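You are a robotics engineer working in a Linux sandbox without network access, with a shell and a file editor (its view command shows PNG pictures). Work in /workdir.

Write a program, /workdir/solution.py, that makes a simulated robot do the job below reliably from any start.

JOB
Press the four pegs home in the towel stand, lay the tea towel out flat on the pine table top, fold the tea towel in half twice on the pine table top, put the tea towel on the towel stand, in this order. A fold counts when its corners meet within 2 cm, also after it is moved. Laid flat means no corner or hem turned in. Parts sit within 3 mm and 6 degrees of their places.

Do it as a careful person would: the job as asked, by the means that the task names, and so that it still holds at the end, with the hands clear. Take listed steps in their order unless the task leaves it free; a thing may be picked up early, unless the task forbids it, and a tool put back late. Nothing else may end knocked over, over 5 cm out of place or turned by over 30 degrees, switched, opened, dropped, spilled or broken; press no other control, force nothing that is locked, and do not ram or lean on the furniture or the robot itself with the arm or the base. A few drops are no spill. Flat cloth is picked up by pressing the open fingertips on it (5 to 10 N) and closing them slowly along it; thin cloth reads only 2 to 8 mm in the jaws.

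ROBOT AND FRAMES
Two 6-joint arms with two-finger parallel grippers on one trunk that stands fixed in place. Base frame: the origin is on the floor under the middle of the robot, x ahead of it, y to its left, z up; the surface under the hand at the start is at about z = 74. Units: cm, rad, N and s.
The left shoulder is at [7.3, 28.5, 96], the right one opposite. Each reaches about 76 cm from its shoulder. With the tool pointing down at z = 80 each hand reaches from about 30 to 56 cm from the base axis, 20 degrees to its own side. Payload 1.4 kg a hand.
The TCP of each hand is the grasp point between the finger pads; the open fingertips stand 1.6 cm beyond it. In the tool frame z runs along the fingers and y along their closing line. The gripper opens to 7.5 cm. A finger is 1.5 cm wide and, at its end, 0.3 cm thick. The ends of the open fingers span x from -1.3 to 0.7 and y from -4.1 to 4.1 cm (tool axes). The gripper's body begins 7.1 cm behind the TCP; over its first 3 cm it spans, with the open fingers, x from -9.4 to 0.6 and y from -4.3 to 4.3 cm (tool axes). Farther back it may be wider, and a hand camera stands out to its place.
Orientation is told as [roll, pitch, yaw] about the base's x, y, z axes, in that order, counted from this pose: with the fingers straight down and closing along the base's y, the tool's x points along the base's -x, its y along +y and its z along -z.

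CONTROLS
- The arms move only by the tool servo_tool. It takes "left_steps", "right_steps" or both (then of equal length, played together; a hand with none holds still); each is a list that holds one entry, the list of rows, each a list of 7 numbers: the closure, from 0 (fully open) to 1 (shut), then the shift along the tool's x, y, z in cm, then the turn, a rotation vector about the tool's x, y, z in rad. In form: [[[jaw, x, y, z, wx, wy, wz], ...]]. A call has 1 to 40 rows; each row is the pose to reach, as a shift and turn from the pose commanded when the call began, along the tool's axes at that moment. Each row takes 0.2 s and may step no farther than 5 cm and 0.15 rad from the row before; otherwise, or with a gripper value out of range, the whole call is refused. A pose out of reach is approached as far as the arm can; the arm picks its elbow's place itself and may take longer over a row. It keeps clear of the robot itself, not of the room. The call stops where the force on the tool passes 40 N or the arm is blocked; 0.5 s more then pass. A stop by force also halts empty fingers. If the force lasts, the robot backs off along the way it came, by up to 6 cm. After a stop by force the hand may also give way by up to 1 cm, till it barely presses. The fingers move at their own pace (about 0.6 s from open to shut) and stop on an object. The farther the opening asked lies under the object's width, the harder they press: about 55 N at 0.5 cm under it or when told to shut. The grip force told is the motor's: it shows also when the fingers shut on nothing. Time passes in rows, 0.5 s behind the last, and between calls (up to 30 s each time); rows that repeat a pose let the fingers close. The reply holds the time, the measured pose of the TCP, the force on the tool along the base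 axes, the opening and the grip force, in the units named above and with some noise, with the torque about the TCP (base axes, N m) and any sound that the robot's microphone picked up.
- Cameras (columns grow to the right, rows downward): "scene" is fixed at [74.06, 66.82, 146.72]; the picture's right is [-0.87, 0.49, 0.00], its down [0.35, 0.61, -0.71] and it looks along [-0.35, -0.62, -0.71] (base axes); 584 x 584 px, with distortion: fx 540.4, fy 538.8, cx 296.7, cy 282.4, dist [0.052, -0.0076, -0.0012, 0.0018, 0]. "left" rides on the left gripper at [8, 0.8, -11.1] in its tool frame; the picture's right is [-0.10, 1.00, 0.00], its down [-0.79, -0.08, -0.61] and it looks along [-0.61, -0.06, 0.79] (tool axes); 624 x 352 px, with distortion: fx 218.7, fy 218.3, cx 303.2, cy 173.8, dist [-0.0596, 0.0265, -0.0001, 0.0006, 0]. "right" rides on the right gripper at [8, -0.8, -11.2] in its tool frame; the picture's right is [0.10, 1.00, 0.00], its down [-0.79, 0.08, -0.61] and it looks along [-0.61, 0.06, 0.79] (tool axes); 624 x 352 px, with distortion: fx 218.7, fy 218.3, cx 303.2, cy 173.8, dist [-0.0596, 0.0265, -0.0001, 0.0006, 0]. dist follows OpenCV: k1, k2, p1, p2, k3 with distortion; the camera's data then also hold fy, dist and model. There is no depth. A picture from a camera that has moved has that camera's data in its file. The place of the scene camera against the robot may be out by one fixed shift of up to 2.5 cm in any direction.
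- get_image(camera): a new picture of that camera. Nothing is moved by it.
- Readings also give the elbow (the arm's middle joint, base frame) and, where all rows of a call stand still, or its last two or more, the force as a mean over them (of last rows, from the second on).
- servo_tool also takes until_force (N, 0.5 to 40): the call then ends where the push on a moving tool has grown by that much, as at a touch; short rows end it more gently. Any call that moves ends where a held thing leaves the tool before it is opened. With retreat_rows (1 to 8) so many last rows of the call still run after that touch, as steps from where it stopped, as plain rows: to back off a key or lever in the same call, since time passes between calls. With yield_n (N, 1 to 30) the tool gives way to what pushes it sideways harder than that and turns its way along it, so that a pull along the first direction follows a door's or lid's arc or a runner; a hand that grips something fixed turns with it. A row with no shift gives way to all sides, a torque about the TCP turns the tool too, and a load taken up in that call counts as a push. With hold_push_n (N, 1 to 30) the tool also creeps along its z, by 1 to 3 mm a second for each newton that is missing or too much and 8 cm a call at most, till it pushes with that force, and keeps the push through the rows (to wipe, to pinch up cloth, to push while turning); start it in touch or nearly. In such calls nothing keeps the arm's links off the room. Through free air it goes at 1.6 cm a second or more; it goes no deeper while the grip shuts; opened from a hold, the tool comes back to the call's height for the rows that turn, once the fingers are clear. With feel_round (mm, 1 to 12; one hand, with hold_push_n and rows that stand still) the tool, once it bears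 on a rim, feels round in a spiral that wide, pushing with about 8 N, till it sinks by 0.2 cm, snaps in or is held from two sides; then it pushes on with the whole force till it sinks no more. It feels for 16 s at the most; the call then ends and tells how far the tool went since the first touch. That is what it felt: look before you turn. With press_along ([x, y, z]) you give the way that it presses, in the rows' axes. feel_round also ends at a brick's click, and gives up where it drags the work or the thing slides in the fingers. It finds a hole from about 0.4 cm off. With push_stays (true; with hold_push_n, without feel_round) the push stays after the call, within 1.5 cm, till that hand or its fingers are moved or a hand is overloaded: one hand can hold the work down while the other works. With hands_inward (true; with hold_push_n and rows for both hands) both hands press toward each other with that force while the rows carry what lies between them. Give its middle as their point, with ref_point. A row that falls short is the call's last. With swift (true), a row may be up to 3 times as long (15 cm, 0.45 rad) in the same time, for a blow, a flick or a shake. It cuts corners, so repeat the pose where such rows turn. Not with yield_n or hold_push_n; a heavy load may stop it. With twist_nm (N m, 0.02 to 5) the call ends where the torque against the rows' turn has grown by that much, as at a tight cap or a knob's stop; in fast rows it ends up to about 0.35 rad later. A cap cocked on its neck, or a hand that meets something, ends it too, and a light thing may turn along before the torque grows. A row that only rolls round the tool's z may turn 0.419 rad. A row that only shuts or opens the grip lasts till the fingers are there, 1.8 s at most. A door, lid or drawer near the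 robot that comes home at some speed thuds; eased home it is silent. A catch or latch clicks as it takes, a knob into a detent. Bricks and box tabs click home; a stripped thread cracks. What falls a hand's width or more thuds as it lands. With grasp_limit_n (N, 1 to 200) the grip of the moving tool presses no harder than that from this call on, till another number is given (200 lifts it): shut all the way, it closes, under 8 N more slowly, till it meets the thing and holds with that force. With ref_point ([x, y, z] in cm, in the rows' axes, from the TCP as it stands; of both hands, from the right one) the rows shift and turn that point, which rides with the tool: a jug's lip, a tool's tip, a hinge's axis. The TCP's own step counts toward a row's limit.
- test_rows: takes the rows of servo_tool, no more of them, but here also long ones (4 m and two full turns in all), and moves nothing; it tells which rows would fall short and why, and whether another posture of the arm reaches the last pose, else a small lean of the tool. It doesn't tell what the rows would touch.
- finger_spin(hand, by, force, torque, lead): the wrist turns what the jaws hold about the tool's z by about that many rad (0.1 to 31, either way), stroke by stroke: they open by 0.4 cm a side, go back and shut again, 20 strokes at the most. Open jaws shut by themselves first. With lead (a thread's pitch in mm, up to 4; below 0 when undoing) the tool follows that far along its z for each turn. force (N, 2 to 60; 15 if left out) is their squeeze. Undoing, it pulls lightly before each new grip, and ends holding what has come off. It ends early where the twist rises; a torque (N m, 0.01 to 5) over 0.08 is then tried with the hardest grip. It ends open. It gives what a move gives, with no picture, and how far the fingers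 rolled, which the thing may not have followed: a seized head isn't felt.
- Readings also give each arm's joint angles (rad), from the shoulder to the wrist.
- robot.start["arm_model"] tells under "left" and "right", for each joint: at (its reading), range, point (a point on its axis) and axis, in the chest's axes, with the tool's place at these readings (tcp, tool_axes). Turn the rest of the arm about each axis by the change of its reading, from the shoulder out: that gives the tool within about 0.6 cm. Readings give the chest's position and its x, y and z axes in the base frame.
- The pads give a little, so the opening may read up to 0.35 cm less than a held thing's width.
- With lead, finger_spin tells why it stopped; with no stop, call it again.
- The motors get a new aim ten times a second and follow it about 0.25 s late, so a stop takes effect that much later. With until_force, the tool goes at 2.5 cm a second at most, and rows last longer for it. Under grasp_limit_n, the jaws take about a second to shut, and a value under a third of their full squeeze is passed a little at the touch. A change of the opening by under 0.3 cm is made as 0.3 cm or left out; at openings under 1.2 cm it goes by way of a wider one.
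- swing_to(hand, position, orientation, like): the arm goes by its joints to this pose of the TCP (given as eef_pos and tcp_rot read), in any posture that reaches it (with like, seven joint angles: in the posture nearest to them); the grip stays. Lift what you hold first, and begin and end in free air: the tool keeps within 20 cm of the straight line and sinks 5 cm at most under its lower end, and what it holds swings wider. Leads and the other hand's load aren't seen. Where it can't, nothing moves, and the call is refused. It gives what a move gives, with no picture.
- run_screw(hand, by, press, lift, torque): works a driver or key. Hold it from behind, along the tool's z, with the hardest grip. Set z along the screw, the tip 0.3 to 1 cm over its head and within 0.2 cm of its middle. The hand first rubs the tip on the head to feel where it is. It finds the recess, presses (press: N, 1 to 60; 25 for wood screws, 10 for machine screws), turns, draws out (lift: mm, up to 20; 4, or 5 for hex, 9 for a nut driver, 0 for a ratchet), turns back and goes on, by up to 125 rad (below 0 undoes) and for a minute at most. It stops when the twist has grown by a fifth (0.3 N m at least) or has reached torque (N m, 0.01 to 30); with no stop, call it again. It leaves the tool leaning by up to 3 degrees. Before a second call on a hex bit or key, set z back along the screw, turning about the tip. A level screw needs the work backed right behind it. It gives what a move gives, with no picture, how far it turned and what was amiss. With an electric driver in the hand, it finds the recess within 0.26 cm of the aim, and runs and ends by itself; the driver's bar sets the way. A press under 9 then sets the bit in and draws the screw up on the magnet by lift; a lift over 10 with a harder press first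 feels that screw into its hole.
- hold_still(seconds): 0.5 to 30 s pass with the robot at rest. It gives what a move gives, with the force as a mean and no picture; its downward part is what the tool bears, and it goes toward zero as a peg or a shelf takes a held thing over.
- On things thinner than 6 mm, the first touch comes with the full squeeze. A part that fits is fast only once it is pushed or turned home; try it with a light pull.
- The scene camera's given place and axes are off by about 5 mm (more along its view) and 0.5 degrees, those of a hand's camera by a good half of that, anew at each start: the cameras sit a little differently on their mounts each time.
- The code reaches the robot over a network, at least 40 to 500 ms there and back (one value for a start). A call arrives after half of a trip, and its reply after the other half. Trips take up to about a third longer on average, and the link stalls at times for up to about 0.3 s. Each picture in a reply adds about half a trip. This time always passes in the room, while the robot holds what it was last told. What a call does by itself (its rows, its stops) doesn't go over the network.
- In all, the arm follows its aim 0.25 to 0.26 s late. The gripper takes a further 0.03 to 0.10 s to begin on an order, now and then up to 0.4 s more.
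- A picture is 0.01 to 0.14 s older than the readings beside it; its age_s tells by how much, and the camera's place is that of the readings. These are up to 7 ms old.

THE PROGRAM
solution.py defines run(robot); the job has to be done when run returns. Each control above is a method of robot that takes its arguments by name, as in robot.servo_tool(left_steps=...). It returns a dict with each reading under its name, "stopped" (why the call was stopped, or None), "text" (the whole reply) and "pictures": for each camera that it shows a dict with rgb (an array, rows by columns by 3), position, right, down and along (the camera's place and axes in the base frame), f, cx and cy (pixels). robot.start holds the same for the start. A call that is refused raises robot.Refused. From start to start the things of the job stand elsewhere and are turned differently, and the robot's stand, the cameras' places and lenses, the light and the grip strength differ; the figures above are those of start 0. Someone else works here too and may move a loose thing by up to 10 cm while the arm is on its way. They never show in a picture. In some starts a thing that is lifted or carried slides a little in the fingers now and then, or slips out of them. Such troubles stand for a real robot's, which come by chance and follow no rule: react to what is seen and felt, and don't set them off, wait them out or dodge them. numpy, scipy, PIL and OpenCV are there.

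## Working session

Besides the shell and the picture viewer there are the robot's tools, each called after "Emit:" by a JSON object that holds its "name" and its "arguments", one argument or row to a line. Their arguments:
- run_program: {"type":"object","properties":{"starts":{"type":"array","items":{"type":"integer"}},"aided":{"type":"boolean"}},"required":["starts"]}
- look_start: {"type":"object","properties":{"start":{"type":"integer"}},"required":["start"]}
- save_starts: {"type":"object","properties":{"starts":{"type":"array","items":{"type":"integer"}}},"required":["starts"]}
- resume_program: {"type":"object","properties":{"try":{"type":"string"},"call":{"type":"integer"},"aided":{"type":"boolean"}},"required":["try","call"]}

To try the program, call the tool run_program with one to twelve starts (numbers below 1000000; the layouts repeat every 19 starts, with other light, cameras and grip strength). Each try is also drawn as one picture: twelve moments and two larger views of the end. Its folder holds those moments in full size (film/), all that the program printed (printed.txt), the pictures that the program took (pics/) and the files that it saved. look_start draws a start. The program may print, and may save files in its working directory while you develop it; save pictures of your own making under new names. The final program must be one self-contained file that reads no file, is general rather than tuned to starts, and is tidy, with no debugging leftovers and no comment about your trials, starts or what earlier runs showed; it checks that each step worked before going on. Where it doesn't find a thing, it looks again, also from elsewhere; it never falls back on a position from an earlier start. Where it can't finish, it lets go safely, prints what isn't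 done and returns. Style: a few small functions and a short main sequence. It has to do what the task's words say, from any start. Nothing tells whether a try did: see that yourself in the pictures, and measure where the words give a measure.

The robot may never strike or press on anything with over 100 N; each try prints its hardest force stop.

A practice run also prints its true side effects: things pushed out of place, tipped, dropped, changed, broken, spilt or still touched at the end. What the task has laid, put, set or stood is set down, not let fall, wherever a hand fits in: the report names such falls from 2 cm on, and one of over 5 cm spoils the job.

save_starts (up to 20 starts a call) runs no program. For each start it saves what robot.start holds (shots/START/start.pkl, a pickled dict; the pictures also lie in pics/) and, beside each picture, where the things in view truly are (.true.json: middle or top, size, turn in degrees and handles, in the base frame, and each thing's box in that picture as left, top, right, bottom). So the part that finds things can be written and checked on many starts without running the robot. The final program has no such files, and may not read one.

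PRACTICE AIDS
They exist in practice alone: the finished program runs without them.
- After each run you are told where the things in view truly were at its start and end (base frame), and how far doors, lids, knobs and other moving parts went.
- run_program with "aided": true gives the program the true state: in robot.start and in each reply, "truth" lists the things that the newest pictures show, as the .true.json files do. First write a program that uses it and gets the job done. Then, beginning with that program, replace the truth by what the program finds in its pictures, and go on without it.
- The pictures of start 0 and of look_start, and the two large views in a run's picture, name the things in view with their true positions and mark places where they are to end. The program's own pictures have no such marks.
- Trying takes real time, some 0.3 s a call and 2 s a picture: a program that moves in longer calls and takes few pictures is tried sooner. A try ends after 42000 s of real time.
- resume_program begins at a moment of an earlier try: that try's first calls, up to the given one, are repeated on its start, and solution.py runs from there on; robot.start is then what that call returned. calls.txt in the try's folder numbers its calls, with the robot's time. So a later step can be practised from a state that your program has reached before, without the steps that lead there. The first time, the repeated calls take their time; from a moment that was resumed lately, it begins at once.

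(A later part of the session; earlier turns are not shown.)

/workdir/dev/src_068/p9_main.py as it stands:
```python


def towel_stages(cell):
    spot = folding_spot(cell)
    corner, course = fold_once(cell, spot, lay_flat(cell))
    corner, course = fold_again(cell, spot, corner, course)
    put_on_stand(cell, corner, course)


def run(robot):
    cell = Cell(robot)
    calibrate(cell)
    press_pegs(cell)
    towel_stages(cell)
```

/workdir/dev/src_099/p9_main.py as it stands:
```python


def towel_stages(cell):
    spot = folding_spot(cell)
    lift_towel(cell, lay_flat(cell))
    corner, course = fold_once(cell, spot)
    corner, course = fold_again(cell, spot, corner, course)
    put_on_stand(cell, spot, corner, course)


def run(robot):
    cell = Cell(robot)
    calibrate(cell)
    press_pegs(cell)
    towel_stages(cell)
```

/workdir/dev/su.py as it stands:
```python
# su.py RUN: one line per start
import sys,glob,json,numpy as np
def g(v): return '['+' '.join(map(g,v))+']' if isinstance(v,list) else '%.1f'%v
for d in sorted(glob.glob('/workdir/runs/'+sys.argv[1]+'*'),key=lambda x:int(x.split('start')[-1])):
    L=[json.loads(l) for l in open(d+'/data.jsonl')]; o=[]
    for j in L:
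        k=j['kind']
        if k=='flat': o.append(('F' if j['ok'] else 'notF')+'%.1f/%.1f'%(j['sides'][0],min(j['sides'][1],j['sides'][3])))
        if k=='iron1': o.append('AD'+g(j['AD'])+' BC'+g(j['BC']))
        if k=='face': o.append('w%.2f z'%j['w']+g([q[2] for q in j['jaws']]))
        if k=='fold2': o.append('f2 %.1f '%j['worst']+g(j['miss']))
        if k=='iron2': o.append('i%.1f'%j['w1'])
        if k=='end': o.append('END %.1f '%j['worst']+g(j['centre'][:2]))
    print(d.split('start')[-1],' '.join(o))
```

```bash
cd /workdir; cat src/p6_cell.py src/p7_pegs.py
```

```text
# ---------------------------------------------------------------- the workplace

class Cell:
    """Both arms, the scene camera and what is known of the stand."""

    def __init__(self, robot):
        self.robot, self.left, self.right = robot, Arm(robot, "left"), Arm(robot, "right")
        self.scene_error, self.stand = (np.eye(4), np.zeros(3)), None

    def scene(self):
        return View(self.robot.get_image(camera="scene")["pictures"]["scene"]).corrected(*self.scene_error)

    def park(self, *arms, jaw=None):
        move({arm: [arm.outward(at([29, 0.85 * arm.root[1]], 99), 10)] for arm in arms}, jaw)
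        for arm in arms:
            arm.anchor()

    def make_way(self, arm):
        """Takes an arm out to its side, so that the other one can work in the middle."""
        arm.move(arm.outward(at([32, 1.3 * arm.root[1]], 96), 5))
        arm.anchor()

    def stand_views(self):
        yield self.scene()
        for place, tilt in (([30, 26, 104], 20), ([36, 42, 106], 25), ([38, 14, 102], 20)):
            self.left.move(self.left.outward(place, tilt))
            yield self.left.look()

    def locate_stand(self):
        for view in self.stand_views():
            self.stand = find_stand(view)
            if self.stand is not None:
                return self.stand
        raise Trouble("the stand is not to be seen")


def sight_holes(view, tilt):
    board = fit_board(view, tilt)
    guesses = [] if board is None else on_board(board[None], square([0, 0, 0], HOLE_HALF, 0))[0]
    holes = [find_hole(view, guess, 1.6, least=0.25) for guess in guesses]
    return np.array([hole for hole in holes if hole is not None]).reshape(-1, 3)


def solve_mounts(stand, sightings):
    """Fits the stand, a twist for each of the three cameras and a shift for each picture to the holes seen."""
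    def misses(values):
        holes = square(values[:3], HOLE_HALF, BOARD)
        twists, shifts = values[3:12].reshape(3, 3), values[12:].reshape(-1, 3)
        errors = [twists / [[0.008], [0.07], [0.07]]]
        for (camera, error, view, seen), shift in zip(sightings, shifts):
            nearest = holes[norm(seen[:, None] - square(stand, HOLE_HALF, BOARD)).argmin(1)]
            errors += [(view.corrected(error(twists[camera]), shift).project(nearest) - view.project(seen)) / 0.5,
                       shift / (0.3 if camera else 1.5)]
        return np.concatenate([np.ravel(error) for error in errors])

    result = least_squares(misses, np.r_[stand, np.zeros(9 + 3 * len(sightings))], loss="soft_l1", x_scale="jac")
    log('shifts', result.x[15:])
    return result.x[:3], result.x[3:12].reshape(3, 3), result.x[12:15], result.cost


def calibrate(cell):
    """Measures from the stand's holes how the scene camera and the wrists truly sit."""
    left, right = cell.left, cell.right
    for veer in (0, -14, 14):
        cell.park(left, right, jaw=1.0)
        stand, sightings = cell.locate_stand(), []
        for arm, place, tilt in ((right, [35, stand[1] - 32, 100], 32), (right, [42, stand[1] - 29, 94], 42),
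                                 (left, [30, stand[1] - 9, 101], 17), (left, [35, stand[1] + 10, 97], 20)):
            if arm is left:
                cell.park(right)
            facing = heading(at(stand, 0) - place) + veer
            arm.move((np.array(place), lean(facing, tilt) @ hand(facing)))
            view = arm.look()
            sightings.append((1 + (arm is right), partial(arm.error, *arm.reading()), view, sight_holes(view, 8)))
        cell.park(left)
        view = cell.scene()
        sightings.insert(0, (0, partial(motion, view.eye), view, sight_holes(view, 0)))
        stand, twists, shift, cost = solve_mounts(stand, sightings)
        counts = [len(sighting[3]) for sighting in sightings]
        log("calibration", stand, np.degrees(twists), shift, cost, counts, truth('towel stand')[:1] and truth('towel stand')[0]['centre'])
        if cost < 45 and min(sum(counts[1:3]), sum(counts[3:])) >= 5:
            cell.stand, cell.scene_error = stand, (motion(view.eye, twists[0]), shift)
            left.twist, right.twist = twists[1:]
            return
    raise Trouble("the cameras could not be matched to the stand")


def log(*a):
    pass


# ---------------------------------------------------------------- the pegs

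GRIP_HEIGHT = 4.0
TRAY_FLOOR = TABLE + 0.4
RELAY = np.array([40.0, -4.0, TABLE])


def holds_peg(arm):
    return 1.4 < arm.width() < 2.1


def over_peg(arm, foot, height, tilt):
    """The pose that puts the middle of the pads on the upright through foot, so high above it."""
    point, turn = arm.outward(foot + height * UP, tilt)
    return point + 0.6 * turn[:, 0], turn


def take_standing_peg(arm, foot, tilt):
    """Grips an upright peg. Gives where its foot is in the tool's axes."""
    for height, spread in ((11.5, 2.2), (8.0, 1.0)):
        arm.move(over_peg(arm, foot, height, tilt), jaw=0.5)
        foot = find_standing_peg(arm.look(), foot, spread)
        if foot is None:
            raise Trouble("the peg is no longer where it was")
    arm.move(over_peg(arm, foot, GRIP_HEIGHT, tilt), step=2)
    arm.grip(1.0)
    point, turn = arm.pose()
    arm.drop = (turn.T @ (foot - point)) * [1, 0, 1]
    return arm.drop


def carrying(arm, drop, foot, tilt):
    """The pose that brings the held peg's foot, at drop in the tool's axes, to this place."""
    if not holds_peg(arm):
        raise Trouble("the peg is not in the fingers")
    turn = arm.outward(foot, tilt)[1]
    return foot - turn @ drop, turn


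def stand_peg(arm, drop, tilt):
    """Stands the held peg between the two hands."""
    arm.move(carrying(arm, drop, RELAY + 3 * UP, tilt))
    arm.look(); log("carried", arm.width(), pegs_near(arm))
    arm.move(carrying(arm, drop, RELAY - 0.7 * UP, tilt), step=1)
    arm.grip(0.5)
    arm.shift(8 * UP, step=2)


def peg_in_tray(arm):
    for place in ([41, -24], [41, -35], [45, -29], [42, -15]):
        arm.move(arm.outward(at(place, 92), -4), jaw=0.5)
        foot = find_standing_peg(arm.look(), at(place, TRAY_FLOOR), np.array([7.5, 10]), count=12000, least=0.62)
        if foot is not None:
            return foot
    raise Trouble("no peg is to be seen")


def peg_at_relay(cell):
    cell.right.move(over_peg(cell.right, RELAY, 14, 5), jaw=0.5)
    foot = find_standing_peg(cell.right.look(), RELAY, 4.0, count=8000, least=0.5)
    cell.park(cell.right)
    return foot


def fetch_peg(cell):
    """The right hand brings a peg from the tray to the left one. Gives its foot."""
    right = cell.right
    foot = peg_in_tray(right)
    drop = take_standing_peg(right, foot, 5)
    right.shift(7 * UP, step=2)
    right.move((at(RELAY, right.goal()[0][2]), right.outward(RELAY, 5)[1]), step=2.5)
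    stand_peg(right, drop, 5)
    foot = find_standing_peg(right.look(), RELAY, 2.0)
    cell.park(right)
    if foot is None:
        raise Trouble("the peg did not stay upright")
    return foot


def held_foot(arm, drop):
    point, turn = arm.pose()
    return point + turn @ drop


def touch_down(arm, point, turn):
    """Comes down on point always by the same way, so that friction and play in the joints leave the same error."""
    out, aside = unit(at(point - arm.root, 0)), turn[:, 1]
    arm.move((at(arm.goal()[0], point[2] + 2.4), turn), (point + 2.6 * UP - 1.5 * out + 1.3 * aside, turn),
             (point + 1.3 * UP, turn), (point + 0.6 * UP, turn), (point - 0.1 * UP, turn),
             arm.pressing(point - 0.3 * UP, turn, 3.0), step=1.6)


def press_home(arm, turn, level):
    """Tries the peg with a light push and, if it sinks under level, presses until it snaps. Tells whether it is in."""
    start, arm.sounds = arm.pose()[0], ""
    for force in (13, 22, 31):
        with contextlib.suppress(Trouble):
            arm.move(arm.pressing(start - 0.5 * UP, turn, force), step=2.5, rest=2, patience=0)
        z = arm.pose()[0][2]
        arm.move(arm.pressing(at(start, level - 0.8), turn, 1.0), step=3)
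        log("press", force, z - level, arm.pose()[0][2] - level)
        if "snap" in arm.sounds or arm.pose()[0][2] > level - 0.35:
            break
    return "snap" in arm.sounds or arm.pose()[0][2] < level - 0.35


def work_peg_in(arm, drop, hole, tilt):
    """Sets the held peg a little beyond the hole, sees the miss, and corrects it until the peg goes home."""
    level, first, aims, out = 0, hole, [], unit(at(hole - arm.root, 0))
    point, turn = carrying(arm, drop, hole + 0.9 * out, tilt)
    for _ in range(10):
        touch_down(arm, point, turn)
        foot, height = held_foot(arm, drop), arm.pose()[0][2]
        miss = find_miss(arm.look(), foot, at(hole, foot[2]))
        level, hole = max(level, height), foot + miss
        log("peck", miss, 'foot', foot - first, 'hole', hole - first, 'land', arm.pose()[0] - point, arm.width(), pegs_near(arm))
        if not holds_peg(arm):
            break
        if (height < level - 0.15 or norm(miss) < 0.22) and press_home(arm, turn, level):
            return True
        if norm((hole - first)[:2]) > 1.3:
            hole, miss = first, at(first - foot, 0) + 0.5 * out
        aims.append(point + miss)
        point = np.mean(aims[-3:], axis=0)
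    return False


def insert_peg(cell, foot, hole):
    arm = cell.left
    tilt = arm.least_tilt(hole + (GRIP_HEIGHT + 2.5) * UP, 10)
    drop = take_standing_peg(arm, foot, tilt)
    arm.shift(4 * UP, step=2)
    point, turn = arm.pose()
    drop = turn.T @ (find_foot(arm.look(), held_foot(arm, drop)) - point)
    log("held", drop, tilt, pegs_near(arm))
    out = unit(at(hole - arm.root, 0))
    above = carrying(arm, drop, hole + 5.5 * UP - (tilt - 10) / 12 * out, tilt)
    arm.move(carrying(arm, drop, hole + 2.5 * UP + 5 * unit(at(RELAY - hole, 0)) - (tilt - 10) / 12 * out, tilt), above, step=2.5)
    hole = find_hole(arm.look(), hole, 2.5)
    if hole is not None:
        arm.move(carrying(arm, drop, hole + 2.5 * UP, tilt))
        hole = find_hole(arm.look(), hole, 1.2)
    if hole is None or not work_peg_in(arm, drop, hole, tilt):
        arm.move((at(arm.goal()[0], above[0][2]), arm.goal()[1]), carrying(arm, drop, RELAY + 7 * UP, tilt))
        stand_peg(arm, drop, tilt)
        raise Trouble("the peg did not go into its hole")
    for regrips_left in (2, 1, 0):
        arm.grip(0.5)
        arm.move((arm.goal()[0] + 3 * UP - out, above[1]), above, step=2)
        if "snap" in arm.sounds or not regrips_left:
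            break
        log('REGRIP')
        take_standing_peg(arm, hole - 0.6 * UP, tilt)
        press_home(arm, arm.goal()[1], arm.pose()[0][2] + 0.5)
    arm.look(); log('DONE', pegs_near(arm))
    cell.park(arm)


def stand_back(cell):
    """Puts down what the hands hold, raises them and takes them out of the way."""
    for arm in (cell.left, cell.right):
        with contextlib.suppress(Trouble, cell.robot.Refused):
            point, turn = arm.pose()
            arm.move((at(point, max(point[2], TABLE + 14)), turn), jaw=None if holds_peg(arm) else 0.5, step=2)
            if holds_peg(arm):
                stand_peg(arm, arm.drop, 5 if arm is cell.right else 20)
            cell.park(arm)


def press_pegs(cell):
    empty, failures = list(np.argsort(norm(square(cell.stand, HOLE_HALF, BOARD) - RELAY))), 0
    while empty:
        try:
            foot = (peg_at_relay(cell) if failures else None)
            foot = fetch_peg(cell) if foot is None else foot
            insert_peg(cell, foot, square(cell.locate_stand(), HOLE_HALF, BOARD)[empty[-1]])
            empty.pop()
        except Trouble as trouble:
            log('RETRY', trouble)
            failures += 1
            stand_back(cell)
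            if failures > 4:
                raise
```

```bash
cd /workdir; cat src/p8_towel.py
```

```text
# ---------------------------------------------------------------- taking and leaving cloth

def holds_cloth(arm):
    return 0.02 < arm.width() < 0.9


def check_held(*arms):
    if not all(map(holds_cloth, arms)):
        raise Trouble("the towel slipped out of the fingers")


def sight_corner(arm, guess, inward, facing):
    """Looks from straight above for the corner near guess. Gives its tip."""
    for height, ahead, aside in ((8, 4.5, 0), (10, 2, 2), (10, 2, -3), (12, 7, 0)):
        tip = guess + height * UP + ahead * way(facing) + (1 + aside) * way(inward)
        arm.move(arm.placed(tip, lean(facing, -10) @ hand(facing), margins=[1.0]), jaw=0.5)
        found = find_corner(arm.look(), guess, inward, 4 + abs(aside))
        if found is not None:
            return found
    raise Trouble("a corner of the towel is not to be seen")


def pinch_pose(arm, edge, inward, facing, inset, gap=0.8):
    """One fingertip on the table just outside the cloth's edge, the other on the cloth; and the jaw for that."""
    middle = at(edge, TABLE) + (inset - gap) / 2 * way(inward)
    for tilt in sorted(range(-20, 42, 2), key=abs):
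        turn = lean(inward, 3) @ lean(facing, tilt) @ hand(facing)
        point = middle - FINGER * turn[:, 2] - np.interp(tilt, [-8, 0, 8], [-0.3, 0.17, 0.65]) * turn[:, 0]
        if arm.reaches(point, turn) and arm.reaches(point + 3 * UP, turn):
            return point, turn, 1 - (inset + gap) / OPENING
    raise Trouble("a corner of the towel is out of reach")


def close_slowly(arm, pose):
    play({arm: [pose] * 6}, {arm: np.linspace(arm.jaw, 1, 6)[1:]})


def press_down(arm, point, turn, jaw):
    """Presses the fingertips on what lies at this pose. Gives the point aimed at."""
    arm.move(*((point + h * UP, turn) for h in (6, 2.5, 1.5)), jaw=jaw)
    point = point - 0.6 * at(arm.pose()[0] - point, 0)
    arm.move((point + 0.7 * UP, turn), arm.pressing(point - 0.3 * UP, turn, 8), step=1.5)
    return point


def pinch(arm, point, turn, jaw):
    """Presses the open fingertips down, closes them along the cloth and lifts it a little."""
    point = press_down(arm, point, turn, jaw)
    close_slowly(arm, arm.goal())
    arm.move((point + 2 * UP, turn), step=2, jaw=1.0)
    return holds_cloth(arm) and arm.width() > 0.075


def pinch_corner(arm, guess, inward, facing, bite=2.6):
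    for inset in bite + np.array([0, 0.2, 0.5, 0.2]):
        corner = sight_corner(arm, guess, inward, facing)
        play = GEAR_PLAY * np.sin(np.radians(facing - heading(corner - arm.root))) ** 2 * way(facing)
        if pinch(arm, *pinch_pose(arm, corner - play, inward, facing, inset)):
            return
    raise Trouble("the towel could not be pinched up")


def settle(tips, axes=(1, 1, 1), steps=4):
    """Pushes the commands on until the fingertips, which the joints' friction holds back, are at their places."""
    for _ in range(steps):
        misses = {arm: (tip - arm.tip()) * axes for arm, tip in tips.items()}
        misses = {arm: miss * min(1, 0.8 / norm(miss)) for arm, miss in misses.items() if norm(miss) > 0.25}
        if misses:
            together({arm: (arm.goal()[0] + miss, arm.goal()[1]) for arm, miss in misses.items()})


def press_on(arm, place, turn, jaw):
    point = tip_at(place, turn)[0]
    arm.move((point + 8 * UP, turn), (point + 1.4 * UP, turn), jaw=jaw, step=2.5)
    arm.move(arm.pressing(point, turn, 5), step=0.8)
    arm.pressed = point, turn


def draw(vectors, escort=None):
    """Hands that press on the cloth draw all that lies under them along; the escort goes to its pose meanwhile."""
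    ends, poses = {}, dict(escort or {})
    for arm, vector in vectors.items():
        point, turn = arm.pressed = arm.pressed[0] + vector, arm.pressed[1]
        ends[arm] = arm.tip() + vector + max(0.7 - 0.2 * norm(vector), 0) * unit(vector)
        poses[arm] = arm.pressing(point + unit(vector), turn, 5)
    together(poses, step=0.8)
    settle(ends, (1, 1, 0))


def lift_off(arm):
    arm.move((arm.pose()[0] + 6 * UP, arm.pressed[1]), step=2)


def slide(arm, start, vector, facing, jaw):
    press_on(arm, start, arm.placed(start, hand(facing))[1], jaw)
    draw({arm: vector})
    lift_off(arm)


def iron(arm, places, facing, jaw):
    """Presses the cloth flat at these places."""
    for place in places:
        point, turn = arm.placed(place, hand(facing))
        arm.move((press_down(arm, point, turn, jaw) + 5 * UP, turn), step=2)


def iron_corner(arm, corner, inward, facing):
    corner = sight_corner(arm, corner, inward, facing)
    iron(arm, [corner + inset * way(inward) + 0.3 * UP for inset in (4.0, 2.8)], facing, 0.8)


def scoop(arm, lip, overhang, inward, side):
    """Brings the lower finger up under the cloth that juts out at lip and closes, so that no layer is pushed in.

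    Gives the place on the cloth up to which the fingertips reach."""
    def lower_finger(out, up, jaw=0.0):
        across = np.cos(np.radians(tilt)) * way(inward) + np.sin(np.radians(tilt)) * UP
        return lip - out * way(inward) + up * UP + (1 - jaw) * OPENING / 2 * across

    for tilt in range(37, 10, -3):
        turn, start = lean(inward, tilt) @ hand(inward + side), overhang + 1.2 - 2.4 * np.tan(np.radians(tilt))
        path = [tip_at(lower_finger(*place), turn) for place in ((4.5, 3), (4.5, 0), (start + 1.6, -2.4))]
        if arm.can_take(*((point - 0.9 * way(inward) - 0.4 * UP, turn) for point, _ in path)):
            break
    arm.move(*path, jaw=0.0, step=1.5)
    for share in (0, 0.35, 0.7, 1):
        arm.jaw = 0.45 * share
        settle({arm: lower_finger(start + share * (0.3 - start), 2.7 * share - 2.4, arm.jaw)}, steps=5)
    reached, (point, turn) = arm.tip() - lower_finger(0, 0, arm.jaw) + lip, arm.goal()
    play({arm: [(point + 0.3 * k * UP, turn) for k in range(1, 7)]}, {arm: np.linspace(arm.jaw, 1, 6)[1:]})
    arm.grip(1.0)
    check_held(arm)
    return at(reached, TABLE)


def grip_at_edge(arm, edge, corner, diagonal, inward, side, single=False):
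    """Slides a corner out over an edge of the table, given by a point and its inward heading, and takes it by its faces.

    Gives the way from the corner to the fingertips and the corner's heading."""
    point, normal = edge
    wanted, inset, height, jaw = (1.8, 5.3, 0.1, 0.8) if single else (OVERHANG, 8, 0.5, 0.5)
    for attempt in range(5):
        corner = sight_corner(arm, corner, diagonal, inward + side)
        diagonal = corner_heading(arm.view, corner, diagonal) if single else diagonal
        overhang = (point - corner) @ way(normal)
        if -0.5 < overhang - wanted < 0.4 + 0.5 * (attempt > 0) or attempt == 4:
            break
        miss = (overhang - wanted) * way(normal)
        slide(arm, at(corner, TABLE + height) + inset * way(diagonal), miss, inward + side, jaw)
        corner = corner + miss
    middle, clear = way(np.clip(diagonal, inward - 12, inward + 25)), 0.5 * abs(np.tan(np.radians(inward - normal)))
    lip = at(corner, TABLE) + overhang / (middle @ way(normal)) * middle - clear * way(inward)
    log('edge grip', arm.side, attempt, overhang, diagonal, inward)
    return at(scoop(arm, lip, (lip - corner) @ way(inward), inward, side) - corner, 0), diagonal


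def let_go(cell, *arms):
    """Opens a little, and each hand in turn backs off along the corner it held, which lays that down."""
    together({arm: arm.goal() for arm in arms}, jaw=0.72)
    for arm in arms:
        point, turn = arm.pose()[0], arm.goal()[1]
        out, upright = unit(at(-turn[:, 1] * np.sign(turn[2, 1]), 0)), hand(heading(-turn[:, 0]))
        tip = point + FINGER * turn[:, 2] + 3 * out
        arm.move(arm.placed(tip + 0.6 * UP, between((tip, turn), (tip, upright), 0.5)[1]),
                 arm.placed(tip + 8 * UP, upright), step=1.5)
        cell.make_way(arm)


def lay_onto(cell, tips, course, path, corner, following):
    """Brings the held corners back against course and down, with the fingertips to their places, and lets go.

    The right hand takes a last look at the corner under it; the following hands go by that."""
    def places(ahead, height):
        return {arm: at(tip + shift * (arm in following), TABLE + height) + ahead * way(course)
                for arm, (tip, _) in tips.items()}

    def poses(ahead, height):
        return {arm: arm.placed(tip, tips[arm][1], margins=[2.3, 1.0]) for arm, tip in places(ahead, height).items()}

    shift = np.zeros(3)
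    together(*(poses(*place) for place in path), step=1.5)
    seen = find_corner(cell.right.look(), corner, course + 45, 3.5)
    shift = shift if seen is None else seen - corner
    log('close look', seen is not None, shift @ way(course), shift @ way(course + 90))
    together(poses(0.3, 1.6), step=1.5)
    settle(places(0, 1.8))
    check_held(*tips)
    let_go(cell, cell.right, cell.left)


# ---------------------------------------------------------------- the towel

SPREAD_AT, SPREAD_COURSE = np.array([46.0, -18.5, TABLE]), 12
FOLD_COURSE = 70
HEM_HALF = TOWEL_WIDTH / 2 - 1.35
OVERHANG = 2.05
GEAR_PLAY = 0.6


def locate_towel(cell, z=TABLE):
    """The towel's corners, anticlockwise from the near left one, and the area it covers."""
    cell.park(cell.left, cell.right)
    views = [cell.scene()]
    for arm, place, tilt in ((cell.right, [46, -24, 103], 40), (cell.right, [36, -30, 98], 10),
                             (cell.left, [38, 22, 101], 20), (None, None, None)):
        found = find_towel(views, z)
        if found is not None:
            return found
        if arm is not None:
            arm.move(arm.placed(np.array(place), lean(0, tilt) @ hand(0)))
            views.append(matched(arm.look(), views[0], z))
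            cell.park(arm)
    raise Trouble("the towel is not to be seen")


def course_of(corners):
    """The heading from the towel's near hem to its far one."""
    return heading(corners[2:].sum(0) - corners[:2].sum(0))


def lies_flat(corners, area):
    sides = norm(corners - np.roll(corners, -1, 0)) - [TOWEL_WIDTH, TOWEL_LENGTH] * 2
    return sides.min() > -2.0 and area > 0.92 * TOWEL_WIDTH * TOWEL_LENGTH


def shake_out(cell):
    """Swings the towel back and forth by its near corners, throws it out and draws it back down on the table."""
    left, right, course = cell.left, cell.right, SPREAD_COURSE

    def held(ahead, height, forward=None):
        if forward is None:
            forward = min(np.interp(ahead, [-10, 28], [58, 88]), np.interp(height, [20, 33, 41], [55, 80, 90]))
        middle, side = SPREAD_AT + ahead * way(course) + height * UP, 12 + 23 * min(height / 20, 1)
        turns = (lean(course, forward) @ lean(course - 90, tilt) @ hand(course - 90) for tilt in (side, 0))
        return {arm: arm.placed(middle + sign * (HEM_HALF - 0.5) * way(course + 90), turn, course, [1.0])
                for arm, sign, turn in zip((left, right), (1, -1), turns)}

    def low(ahead, height, tilt):
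        middle = SPREAD_AT + ahead * way(course) + height * UP
        return {arm: arm.placed(middle + sign * HEM_HALF * way(course + 90),
                                lean(course - sign * 45, tilt) @ hand(course - 90 - sign * 45))
                for arm, sign in ((left, 1), (right, -1))}

    together(held(3, 20, 20), held(0, 44), held(16.3, 44.7), step=3.5, rest=8)
    check_held(left, right)
    swing = [held(*place) for place in ((4.3, 44.7), (-7.7, 44.7), (4.6, 40), (17, 38.8), (29.3, 41.3), (28.9, 35.6),
                                        (26.6, 27.1), (20.6, 18.4), (18.6, 15.4))]
    play({arm: [station[arm] for station in swing] for arm in (left, right)}, swift=True)
    together(held(14, 15.4, 45), low(7, 12, 29), low(2.5, 6, 19), low(0, 1.5, 15), step=3)
    together({arm: arm.goal() for arm in (left, right)}, jaw=0.6)
    together({arm: (arm.goal()[0] + 8 * UP, arm.goal()[1]) for arm in (left, right)}, step=2)


def take_near_corners(cell, corners):
    """The right hand takes its corner at the table's right edge, then the left hand takes its own at the near edge."""
    left, right, course = cell.left, cell.right, course_of(corners)
    corner = sight_corner(right, corners[1], course + 45, -30)
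    goal = at([51, cell.side_edge[0][1] + 0.5], TABLE)
    beside, inset = goal + [-6, 28.5, 0], 4.2 * way(course - 45) + 0.1 * UP
    press_on(left, corners[0] + inset, left.placed(beside + inset, hand(-55))[1], 1.0)
    press_on(right, corner + 3.6 * way(course + 45) + 0.1 * UP, right.placed(goal + 3 * way(0), hand(-30))[1], 1.0)
    draw({left: beside - corners[0], right: goal - corner})
    lift_off(right)
    grips = {right: grip_at_edge(right, cell.side_edge, goal, course + 45, 60, -90, True)}
    right.shift(3 * UP, step=2)
    for goal, other in ((cell.spot + [12, 6, 0], [22, -22, 8]), (cell.spot + [1, 6, 0], [20, -13, 9])):
        draw({left: goal - beside}, {right: right.placed(cell.spot + other, right.goal()[1])})
        beside = goal
    lift_off(left)
    grips[left] = grip_at_edge(left, (cell.spot, 0), goal, -35, 0, -90, True)
    left.shift(3 * UP + 3 * way(0), step=2)
    return grips


def lay_flat(cell):
    corners, _ = locate_towel(cell)
    for _ in range(3):
        take_near_corners(cell, corners)
        shake_out(cell)
        corners, area = locate_towel(cell)
        if lies_flat(corners, area):
            return corners
    raise Trouble("the towel does not lie flat")


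def survey(cell, find, facing, places):
    """What find makes of the right hand's picture, at the first of these places that shows it."""
    for place in places:
        cell.right.move(cell.right.placed(np.array(place), lean(facing, -12) @ hand(facing)))
        found = find(cell.right.look())
        if found is not None:
            return found
    raise Trouble("the table's edges and the tray are not to be seen")


def find_room(cell):
    """Finds the table's right edge, and the spot on its near edge with room between the tray and the stand."""
    above_tray = [41, -30, 97], [45, -25, 97], [38, -34, 97], [43, -27, 103]
    tray = survey(cell, find_tray, 90, above_tray)
    edge = survey(cell, lambda view: find_edge(view, [31, -17], 0, 8), 90, above_tray)[0]
    cell.side_edge = survey(cell, lambda view: find_edge(view, [48, -45], 90, 8), -30,
                            ([51, -45, 86], [49, -42, 92], [53, -47, 90])), 90
    cell.park(cell.right)
    across = way(FOLD_COURSE)
    least = (tray @ across).max() + 4
    most = (square(cell.locate_stand(), BOARD_HALF, TABLE) @ across).min() - TOWEL_LENGTH / 2 - 3.5
    chosen = min(max(least, np.array([edge, -7.5, 0]) @ across), most)
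    cell.spot = np.array([edge, (chosen - edge * across[0]) / across[1], TABLE])
    log('room', cell.spot, cell.side_edge[0])


def hem_held(cell, middle, course, ahead, height, forward, askew=0):
    """The poses in which the hands hold the near hem across course, so far ahead of middle and so high."""
    middle, half = middle + ahead * way(course) + height * UP, (HEM_HALF - 1.4) * way(course + 90)
    outward = np.interp(course, [SPREAD_COURSE, FOLD_COURSE], [SPREAD_COURSE, -40])
    return {cell.left: cell.left.placed(middle + half, lean(outward, 0.8 * forward) @ hand(course - 90 - askew)),
            cell.right: cell.right.placed(middle - half - np.interp(height, [15, 36], [0, 1.5]) * UP,
                                          lean(course, forward) @ hand(course - 90))}


def lift_towel(cell, corners):
    grips = take_near_corners(cell, corners)
    together(hem_held(cell, SPREAD_AT, FOLD_COURSE - 35, -4, 20, 20),
             hem_held(cell, SPREAD_AT, FOLD_COURSE - 30, -2, 42, 45), step=2.5)
    return grips


def fold_once(cell, spot, grips):
    """Trails the hanging towel's lower half on the table from spot on and lays the held corners on its corners."""
    left, right, course = cell.left, cell.right, FOLD_COURSE
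    aim = spot
    for _ in range(6):
        held = partial(hem_held, cell, aim + TOWEL_WIDTH / 2 * way(course - 90), course)
        together(held(3, 36, 40), held(-5, 42, 40), step=2.5, rest=3)
        together(held(-5, 40.2, 40), held(5, 36.5, 40), held(12.5, 30.5, 40), held(19, 24, 40), held(23.5, 18, 35),
                 held(11.5, 11.5, -3, 14), step=2)
        check_held(left, right)
        near = find_corner(left.look(), spot + way(0), FOLD_COURSE - 45, 7)
        far = None if near is None else find_corner(right.look(), near + TOWEL_WIDTH * way(FOLD_COURSE - 90), 115, 7)
        if far is not None:
            miss, veer = spot - near, FOLD_COURSE - 90 - heading(far - near)
            if -1.7 < miss[0] < 1.3 and abs(miss[1]) < 1.8 and abs(veer) < 4 and norm(far - near) > TOWEL_WIDTH - 1.5:
                break
            course += 0.7 * veer
        if near is not None:
            aim = aim + 0.8 * (spot - near)
    else:
        raise Trouble("the towel's lower half does not come to lie straight")
    course = FOLD_COURSE - veer
    tips = {}
    for arm, corner, diagonal in ((right, far, course + 45), (left, near + 0.5 * way(course), course - 45)):
        depth, was = grips[arm]
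        tips[arm] = (corner + rot(np.radians(diagonal - was) * UP) @ depth + 0.3 * way(diagonal),
                     lean(diagonal, 31) @ hand(diagonal - 92))
    lay_onto(cell, tips, course, ((6, 7), (3, 3.8), (1.3, 2)), far, [right])
    iron(left, [near + (TOWEL_LENGTH / 2 - 1.7) * way(course) + d * way(course - 90) + 0.2 * UP for d in (15, 9, 3.2)],
         course - 180, 0.6)
    cell.make_way(left)
    return near, course - 90


def fold_again(cell, spot, corner, course):
    """Hangs the once folded towel over the table's edge, draws it up again and lays its ends together there."""
    left, right, inward = cell.left, cell.right, 0
    depth, _ = grip_at_edge(right, (spot, 0), corner, course + 45, inward, 90)
    turn = right.goal()[1]
    end = at(right.tip() - depth, TABLE + 0.6) + (TOWEL_LENGTH / 2 - 0.6) * way(course + 90)
    right.move(tip_at(at(right.tip(), TABLE + 2.2), lean(90, 14) @ turn))
    pinch_corner(left, end, course - 35, course + 55)
    span, course = (left.tip() - right.tip()) @ way(course + 90) + 0.9, FOLD_COURSE - 84
    aim, pull = spot + way(course + 90), 29.5

    def held(ahead, height, skew=0):
        tip = aim + ahead * way(course) + height * UP
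        return {right: right.placed(tip, lean(course + 90, 25) @ hand(course + 100), margins=[1.5]),
                left: left.placed(tip + span * way(course + 90) - skew * way(course),
                                  lean(course - 90, 30) @ hand(course + 75))}

    log('span', span)
    for _ in range(5):
        together(held(3, 12), held(1, 24), held(-7.5, 34), step=2.5, rest=3)
        together(held(-7.5, 25), held(0.5, 24), held(9.5, 20, 0.5), held(17.5, 13, 0.8), held(pull - 4, 7, 0.8),
                 held(pull, 5, 0.8), held(pull - 5, 10), held(pull - 11, 13.5), held(pull - 17, 12.5), step=2)
        check_held(left, right)
        corner = find_corner(right.look(), spot, course + 45, 11)
        end = find_corner(left.look(), spot + 0.8 * UP + (TOWEL_LENGTH / 2 - 1) * way(course + 90), course - 45, 11)
        if corner is not None:
            miss = spot + [1, 0.5, 0] - corner
            if end is not None and miss[0] < 1.7 and abs(miss[1]) < 3:
                break
            aim, pull = aim + 0.8 * miss[1] * way(course + 90), pull + max(miss[0], 0)
    else:
        raise Trouble("the towel's lower half does not come to lie on the table")
    course = heading(end - corner) - 90
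    tip = corner + depth + 0.5 * way(inward) - 0.85 * way(course + 90)
    lay_onto(cell, {left: (tip + (span - 0.9) * way(course + 90), lean(course - 35, 25) @ hand(course + 55)),
                    right: (tip, turn)}, course, ((4.3, 10.5), (2, 7.3), (0.9, 4)), corner, [left, right])
    iron_corner(left, corner, course + 45, course - 45)
    return corner, course


def put_on_stand(cell, spot, corner, course):
    """The left hand takes all four corners, hangs the towel over the stand and lays it down towards itself."""
    arm, inward = cell.left, min(course + 45, 15)
    stand = cell.locate_stand()
    stand = at(stand, np.clip(stand[2], *heading(at(stand, 0) - 8 * way(0) - arm.root) + np.array([-8, 45])))
    grip_at_edge(arm, (spot, 0), corner, course + 45, inward, -90)

    def held(place, ahead, height, forward):
        course = place[2]
        return arm.placed(at(place, BOARD + height) + ahead * way(course), lean(course, forward) @ hand(course - 90))

    start = at(arm.tip(), inward)
    arm.move(held(start, 2, 3, 35), held(start, 6, 10, 20), held(start, 12, 30, 20), step=2.5)
    arm.move(held(stand, 14, 33, 30), held(stand, 15, 27, 30), step=2.5, rest=4)
    check_held(arm)
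    arm.move(*(held(stand, *place) for place in (
        (14, 24, 30), (9, 21, 25), (3, 15, 20), (-3, 8, 25), (-6.5, 3.5, 35), (-8, 1.2, 40))), step=2)
    let_go(cell, arm)
    iron_corner(arm, at(stand, BOARD) - 11 * way(stand[2]), stand[2], stand[2] - 90)
    cell.make_way(arm)
```

```bash
cd /workdir; cat src/p9_main.py; cat dev/debug.py dev/spy.py
```

```text
def towel_stages(cell):
    find_room(cell)
    spot = cell.spot
    corner, course = fold_once(cell, spot, lift_towel(cell, lay_flat(cell)))
    corner, course = fold_again(cell, spot, corner, course)
    put_on_stand(cell, spot, corner, course)


def run(robot):
    cell = Cell(robot)
    calibrate(cell)
    press_pegs(cell)
    towel_stages(cell)


# ---- dev wrapper
import pickle, time, traceback
np.set_printoptions(precision=2, suppress=True, linewidth=200)
DBG = dict(n=0, clock=0, truth=None, fits=[], views=[], calls=0)
LOG = open('log.txt', 'w')
def truth(name):
    return [t for t in DBG['truth'] or [] if t['name'] == name and 'centre' in t]
def log(*a):
    print(f"{DBG['clock']:6.1f} c{DBG['calls']} p{DBG['n']}", *[round(float(x), 2) if isinstance(x, (float, np.floating)) else (x.round(2).tolist() if isinstance(x, np.ndarray) else x) for x in a], file=LOG, flush=True)
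def note(view, outline, merit, x):
    DBG['fits'].append((DBG['n'], view.project(outline), float(merit), np.array(x)))
class Spy:
    def __init__(s, robot): s.r = robot; s.start = robot.start; s.Refused = robot.Refused; DBG['truth'] = robot.start.get('truth')
    def __getattr__(s, name):
        def f(**kw):
            r = getattr(s.r, name)(**kw); DBG['clock'] = r.get('clock', DBG['clock']); DBG['calls'] += 1
            if name == 'get_image': DBG['truth'] = r.get('truth')
            w = [r.get(h + '_gripper_width') for h in ('left', 'right')]; o = DBG.get('w', w); DBG['w'] = [b if a is None else a for a, b in zip(w, o)]
            if any(a is not None and b is not None and 0.05 < b < 0.9 and a < 0.9 and abs(a - b) > 0.025 for a, b in zip(w, o)): log('  width', o, w, r.get('left_finger_force'), r.get('right_finger_force'))
            if r.get('heard') or r.get('stopped'): log('  !!', name, r.get('heard'), r.get('stopped'))
            for k in r:
                if 'out of reach' in k: log('  !!', k, r[k])
            return r
        return f
def _spy_view(f):
    def g(self, *a, **k):
        v = f(self, *a, **k); DBG['n'] += 1
        d = dict(v.__dict__); d['rgb'] = v.rgb.astype(np.uint8); d['truth'] = DBG['truth']; d['clock'] = DBG['clock']
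        if isinstance(self, Arm): d['pose'] = self.pose(); d['width'] = self.width(); d['q'] = self.state[self.side + '_joint angles']; d['read'] = self.reading()
        pickle.dump(d, open(f"v{DBG['n']:03d}_{getattr(self, 'side', 'scene')}.pkl", 'wb'))
        return v
    return g
Arm.look = _spy_view(Arm.look); Cell.scene = _spy_view(Cell.scene)
_run = run
def run(robot):
    t = time.time()
    try:
        (experiment if 'experiment' in globals() else _run)(Spy(robot))
    except Exception:
        log(traceback.format_exc()); print(traceback.format_exc().splitlines()[-1][:150])
    pickle.dump(DBG['fits'], open('fits.pk', 'wb')); print('real s', int(time.time() - t))
def pegs_near(arm):
    P = truth('pine peg')
    if not P: return ''
    p, R = arm.pose(); t = min(P, key=lambda t: norm(t['centre'] - p)); c = np.array(t['centre']); S = truth('towel stand'); d = ''
    if S:
        H = square([*S[0]['centre'][:2], S[0]['yaw']], HOLE_HALF, BOARD); d = H[norm(H - c).argmin()] - c; d = d[:2].round(2).tolist() if norm(d[:2]) < 3 else ''
    return f"[true {t['centre']} tilt {t['tilt']} inhand {(R.T @ (c - p)).round(1).tolist()} tohole {d}]"


# ---- cloth diagnostics
import json
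OUT = open('data.jsonl', 'w')
def rec(kind, **k):
    print(json.dumps(dict(kind=kind, n=DBG['n'], c=DBG['calls']) | {a: (np.round(b, 2).tolist() if isinstance(b, (np.ndarray, float, list)) else b) for a, b in k.items()}), file=OUT, flush=True)
def towel():
    T = truth('tea towel'); return T[0] if T else None
def rel(c, o, t): return (np.array(c) - o) @ np.array([way(t), way(t + 90), UP]).T
def spread(c): return norm(c[:, None] - c).max()
def peek():
    DBG['cell'].scene(); T = towel()
    if T is None: DBG['cell'].left.look(); T = towel()
    return T
def wrap(name, after):
    f = globals()[name]
    def g(*a, **k):
        r = f(*a, **k)
        try: after(r, *a, **k)
        except Exception: log('spy failed', name, traceback.format_exc().splitlines()[-1])
        return r
    globals()[name] = g
_init = Cell.__init__
def _keep(self, robot): _init(self, robot); DBG['cell'] = self
Cell.__init__ = _keep
def _corner(r, view, guess, inward, spread=4):
    T = towel(); c = np.array(T['own_corners']); near = [i for i in range(4) if norm(c[i] - guess) < 8]; P = c[near] if near else np.array(T['corners'])[[norm(np.array(T['corners']) - guess).argmin()]]
    rec('corner', which=''.join('ABCD'[i] for i in near) or 'K', inward=round(float(inward)), found=None if r is None else r[:2], true=rel(P, at(guess if r is None else r, 74), inward))
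wrap('find_corner', _corner)
def _held(kind, arms):
    T = peek(); c = np.array(T['own_corners'])
    for a in arms:
        a.look(); q = (c - a.tip()) @ a.pose()[1]; rec(kind, side=a.side, w=a.width(), jaws=q[norm(q) < 7], **DBG['before'])
wrap('pinch', lambda r, arm, *a: _held('pinch', [arm]))
_scoop = scoop
def scoop(arm, lip, overhang, inward, side):
    c = np.array((towel() or peek())['own_corners']); q = rel(c, lip, inward)
    try:
        r = _scoop(arm, lip, overhang, inward, side)
    finally:
        DBG['before'] = dict(at=q[norm(q) < 6], lean=round(float(np.degrees(np.arccos(-arm.goal()[1][2, 2]))))); _held('face', [arm])
    rec('reach', r=rel(r, lip, inward)[:2]); return r
_pat = iron_corner
def iron_corner(arm, corner, inward, facing):
    c0 = np.array(peek()['own_corners']); _pat(arm, corner, inward, facing); arm.look(); T = towel() or peek(); c = np.array(T['own_corners'])
    if T['lies_open'] > 0.8: rec('iron0', z0=float(c0[0, 2] - 74), z=c[:, 2] - 74)
    elif norm(c[0] - c[1]) > 15: rec('iron1', AD=rel(c[0], c[3], inward + 45), BC=rel(c[1], c[2], inward + 45), top=T['top_z'] - 74, rimz=np.array(T['corners'])[:, 2] - 74)
    else: rec('iron2', at=rel(c, c[2], inward), w0=float(spread(c0)), w1=float(spread(c)), top=T['top_z'] - 74)
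def _laid(r, cell, tips, course, *a):
    T = peek(); c = np.array(T['own_corners'])
    if norm(c[0] - c[1]) > 15: rec('fold1', AD=rel(c[0], c[3], course), BC=rel(c[1], c[2], course), D=c[3] - [0, 0, 74], course=float(course))
    else: rec('fold2', miss=rel(c, c[1:3].mean(0), course), worst=float(spread(c)), S=c[1:3].mean(0) - [0, 0, 74], course=float(course), rim=np.array(T['corners'])[:, :2])
wrap('lay_onto', _laid)
def _flat(r, corners, area):
    T = peek(); c = np.array(T['own_corners']); rec('flat', ok=bool(r), seen=norm(corners - np.roll(corners, -1, 0)), area=area / 1360, open=T['lies_open'], top=T['top_z'] - 74, sides=norm(c - np.roll(c, -1, 0)), z=c[:, 2] - 74)
wrap('lies_flat', _flat)
wrap('find_tray', lambda r, view: rec('tray', off=None if r is None else r.mean(0) - truth('peg tray')[0]['centre']))
def _end(r, cell, *a):
    T = peek(); c = np.array(T['own_corners']); rec('end', miss=rel(c, c.mean(0), cell.stand[2]), worst=float(spread(c)), centre=np.array(T['centre']) - at(cell.stand, BOARD), open=T['lies_open'])
wrap('put_on_stand', _end)
_close = close_slowly
def close_slowly(arm, pose):
    arm.look(); T = towel() or peek(); c = np.array(T['own_corners']); R = arm.pose()[1]; q = rel(c, arm.tip(), heading(-R[:, 0]))
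    DBG['before'] = dict(at=q[norm(q) < 5], roll=round(float(np.degrees(np.arcsin(R[2, 1]))), 1), tilt=round(float(np.degrees(np.arcsin(R[2, 0])))), open=arm.width())
    _close(arm, pose)
_let = let_go
def let_go(cell, *arms):
    for a in arms:
        a.look(); T = towel() or peek(); c = np.array(T['own_corners']); R = a.pose()[1]; t = heading(R[:, 2]); near = [i for i in range(4) if norm(c[i] - a.tip()) < 6]
        rec('release', side=a.side, which=''.join('ABCD'[i] for i in near), jaws=((c - a.tip()) @ R)[near], at=rel(c[near], at(a.tip(), 74), t), h=float(a.tip()[2] - 74), miss=rel(a.tip(), DBG.get('tips', {}).get(a, a.tip()), t), t=round(float(t)), lean=round(float(np.degrees(np.arccos(-R[2, 2])))))
    together({arm: arm.goal() for arm in arms}, jaw=0.72); arms[0].look(); c1 = np.array((towel() or peek())['own_corners'])
    _let(cell, *arms); c2 = np.array(peek()['own_corners']); rec('flop', opened=c1 - c, backed=c2 - c1)
_draw = draw
def draw(vectors, *a):
    c0 = np.array(peek()['own_corners']); _draw(vectors, *a); c = np.array(peek()['own_corners']); t = truth('peg tray')
    rec('slide', asked=[v[:2].tolist() for v in vectors.values()], went=c - c0, tray=t and t[0]['centre'][:2])
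_settle = settle
def settle(tips, *a, **k): DBG['tips'] = tips; _settle(tips, *a, **k)
def _ironed(r, *a):
    T = peek(); c = np.array(T['own_corners']); t = r[1] + 90; rec('iron1', AD=rel(c[0], c[3], t), BC=rel(c[1], c[2], t), top=T['top_z'] - 74)
wrap('fold_once', _ironed)
```

```bash
cd /workdir; python3 dev/su.py 103 | cut -c1-400; ls runs | tail -14
```

```text
71 w0.00 z[0.8]
72 
73 w0.15 z[-1.0] w0.17 z[-1.3] F33.7/39.4 w0.14 z[-1.3] w0.18 z[-1.3] AD[-1.9 -0.5 0.0] BC[0.0 -0.1 0.1] w0.23 z[-2.5 -2.0] f2 3.6 [[-1.2 0.4 0.1] [0.1 -0.2 -0.1] [-0.1 0.2 0.1] [-1.8 2.8 0.3]] i3.5 w0.39 z[-2.8 -1.5 -1.7 -1.5] i3.4 END 3.4 [0.9 -0.2]
74 w0.16 z[-1.8] w0.16 z[-1.6] F33.5/39.4 w0.19 z[-1.3] w0.19 z[-1.3] AD[-0.2 0.1 0.2] BC[0.3 0.6 0.4] w0.24 z[-2.2 -1.6] f2 1.6 [[0.0 0.1 0.5] [0.3 -0.2 -0.1] [-0.3 0.2 0.1] [-0.1 1.2 0.3]] i1.6 w0.43 z[-3.6 -1.5 -3.0 -2.8] i2.0 END 2.0 [-0.6 1.5]
75 w0.23 z[-1.6] w0.18 z[-1.5] notF33.9/33.4 w0.25 z[-2.0] w0.20 z[-1.1] notF33.6/33.5 w0.22 z[-1.9] w0.20 z[-1.3] notF33.5/33.8
76 w7.49 z[3.5]
77 w0.00 z[1.8]
78 w7.49 z[5.3]
79 w0.16 z[-0.9] w0.20 z[-1.4] F33.6/39.5 w0.12 z[-0.5] w0.18 z[-1.3] AD[-0.3 0.1 0.1] BC[0.8 0.8 0.4] w0.23 z[-2.3 -1.6] f2 1.4 [[0.3 -0.7 0.5] [0.4 0.5 -0.1] [-0.4 -0.5 0.1] [0.1 -0.1 0.2]] i1.4 w0.40 z[-2.6 -0.8 -2.4 -2.3] i1.6 END 1.6 [0.7 0.8]
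80 w7.50 z[3.7]
81 w0.14 z[-0.6] w0.20 z[-2.2] notF33.5/38.1 w0.16 z[-1.6] w0.20 z[-1.4] notF33.7/38.2 w0.14 z[-1.1] w0.22 z[-1.5] notF33.5/38.1
82 
101_start68
102_start68
103_start71
103_start72
103_start73
103_start74
103_start75
103_start76
103_start77
103_start78
103_start79
103_start80
103_start81
103_start82
```

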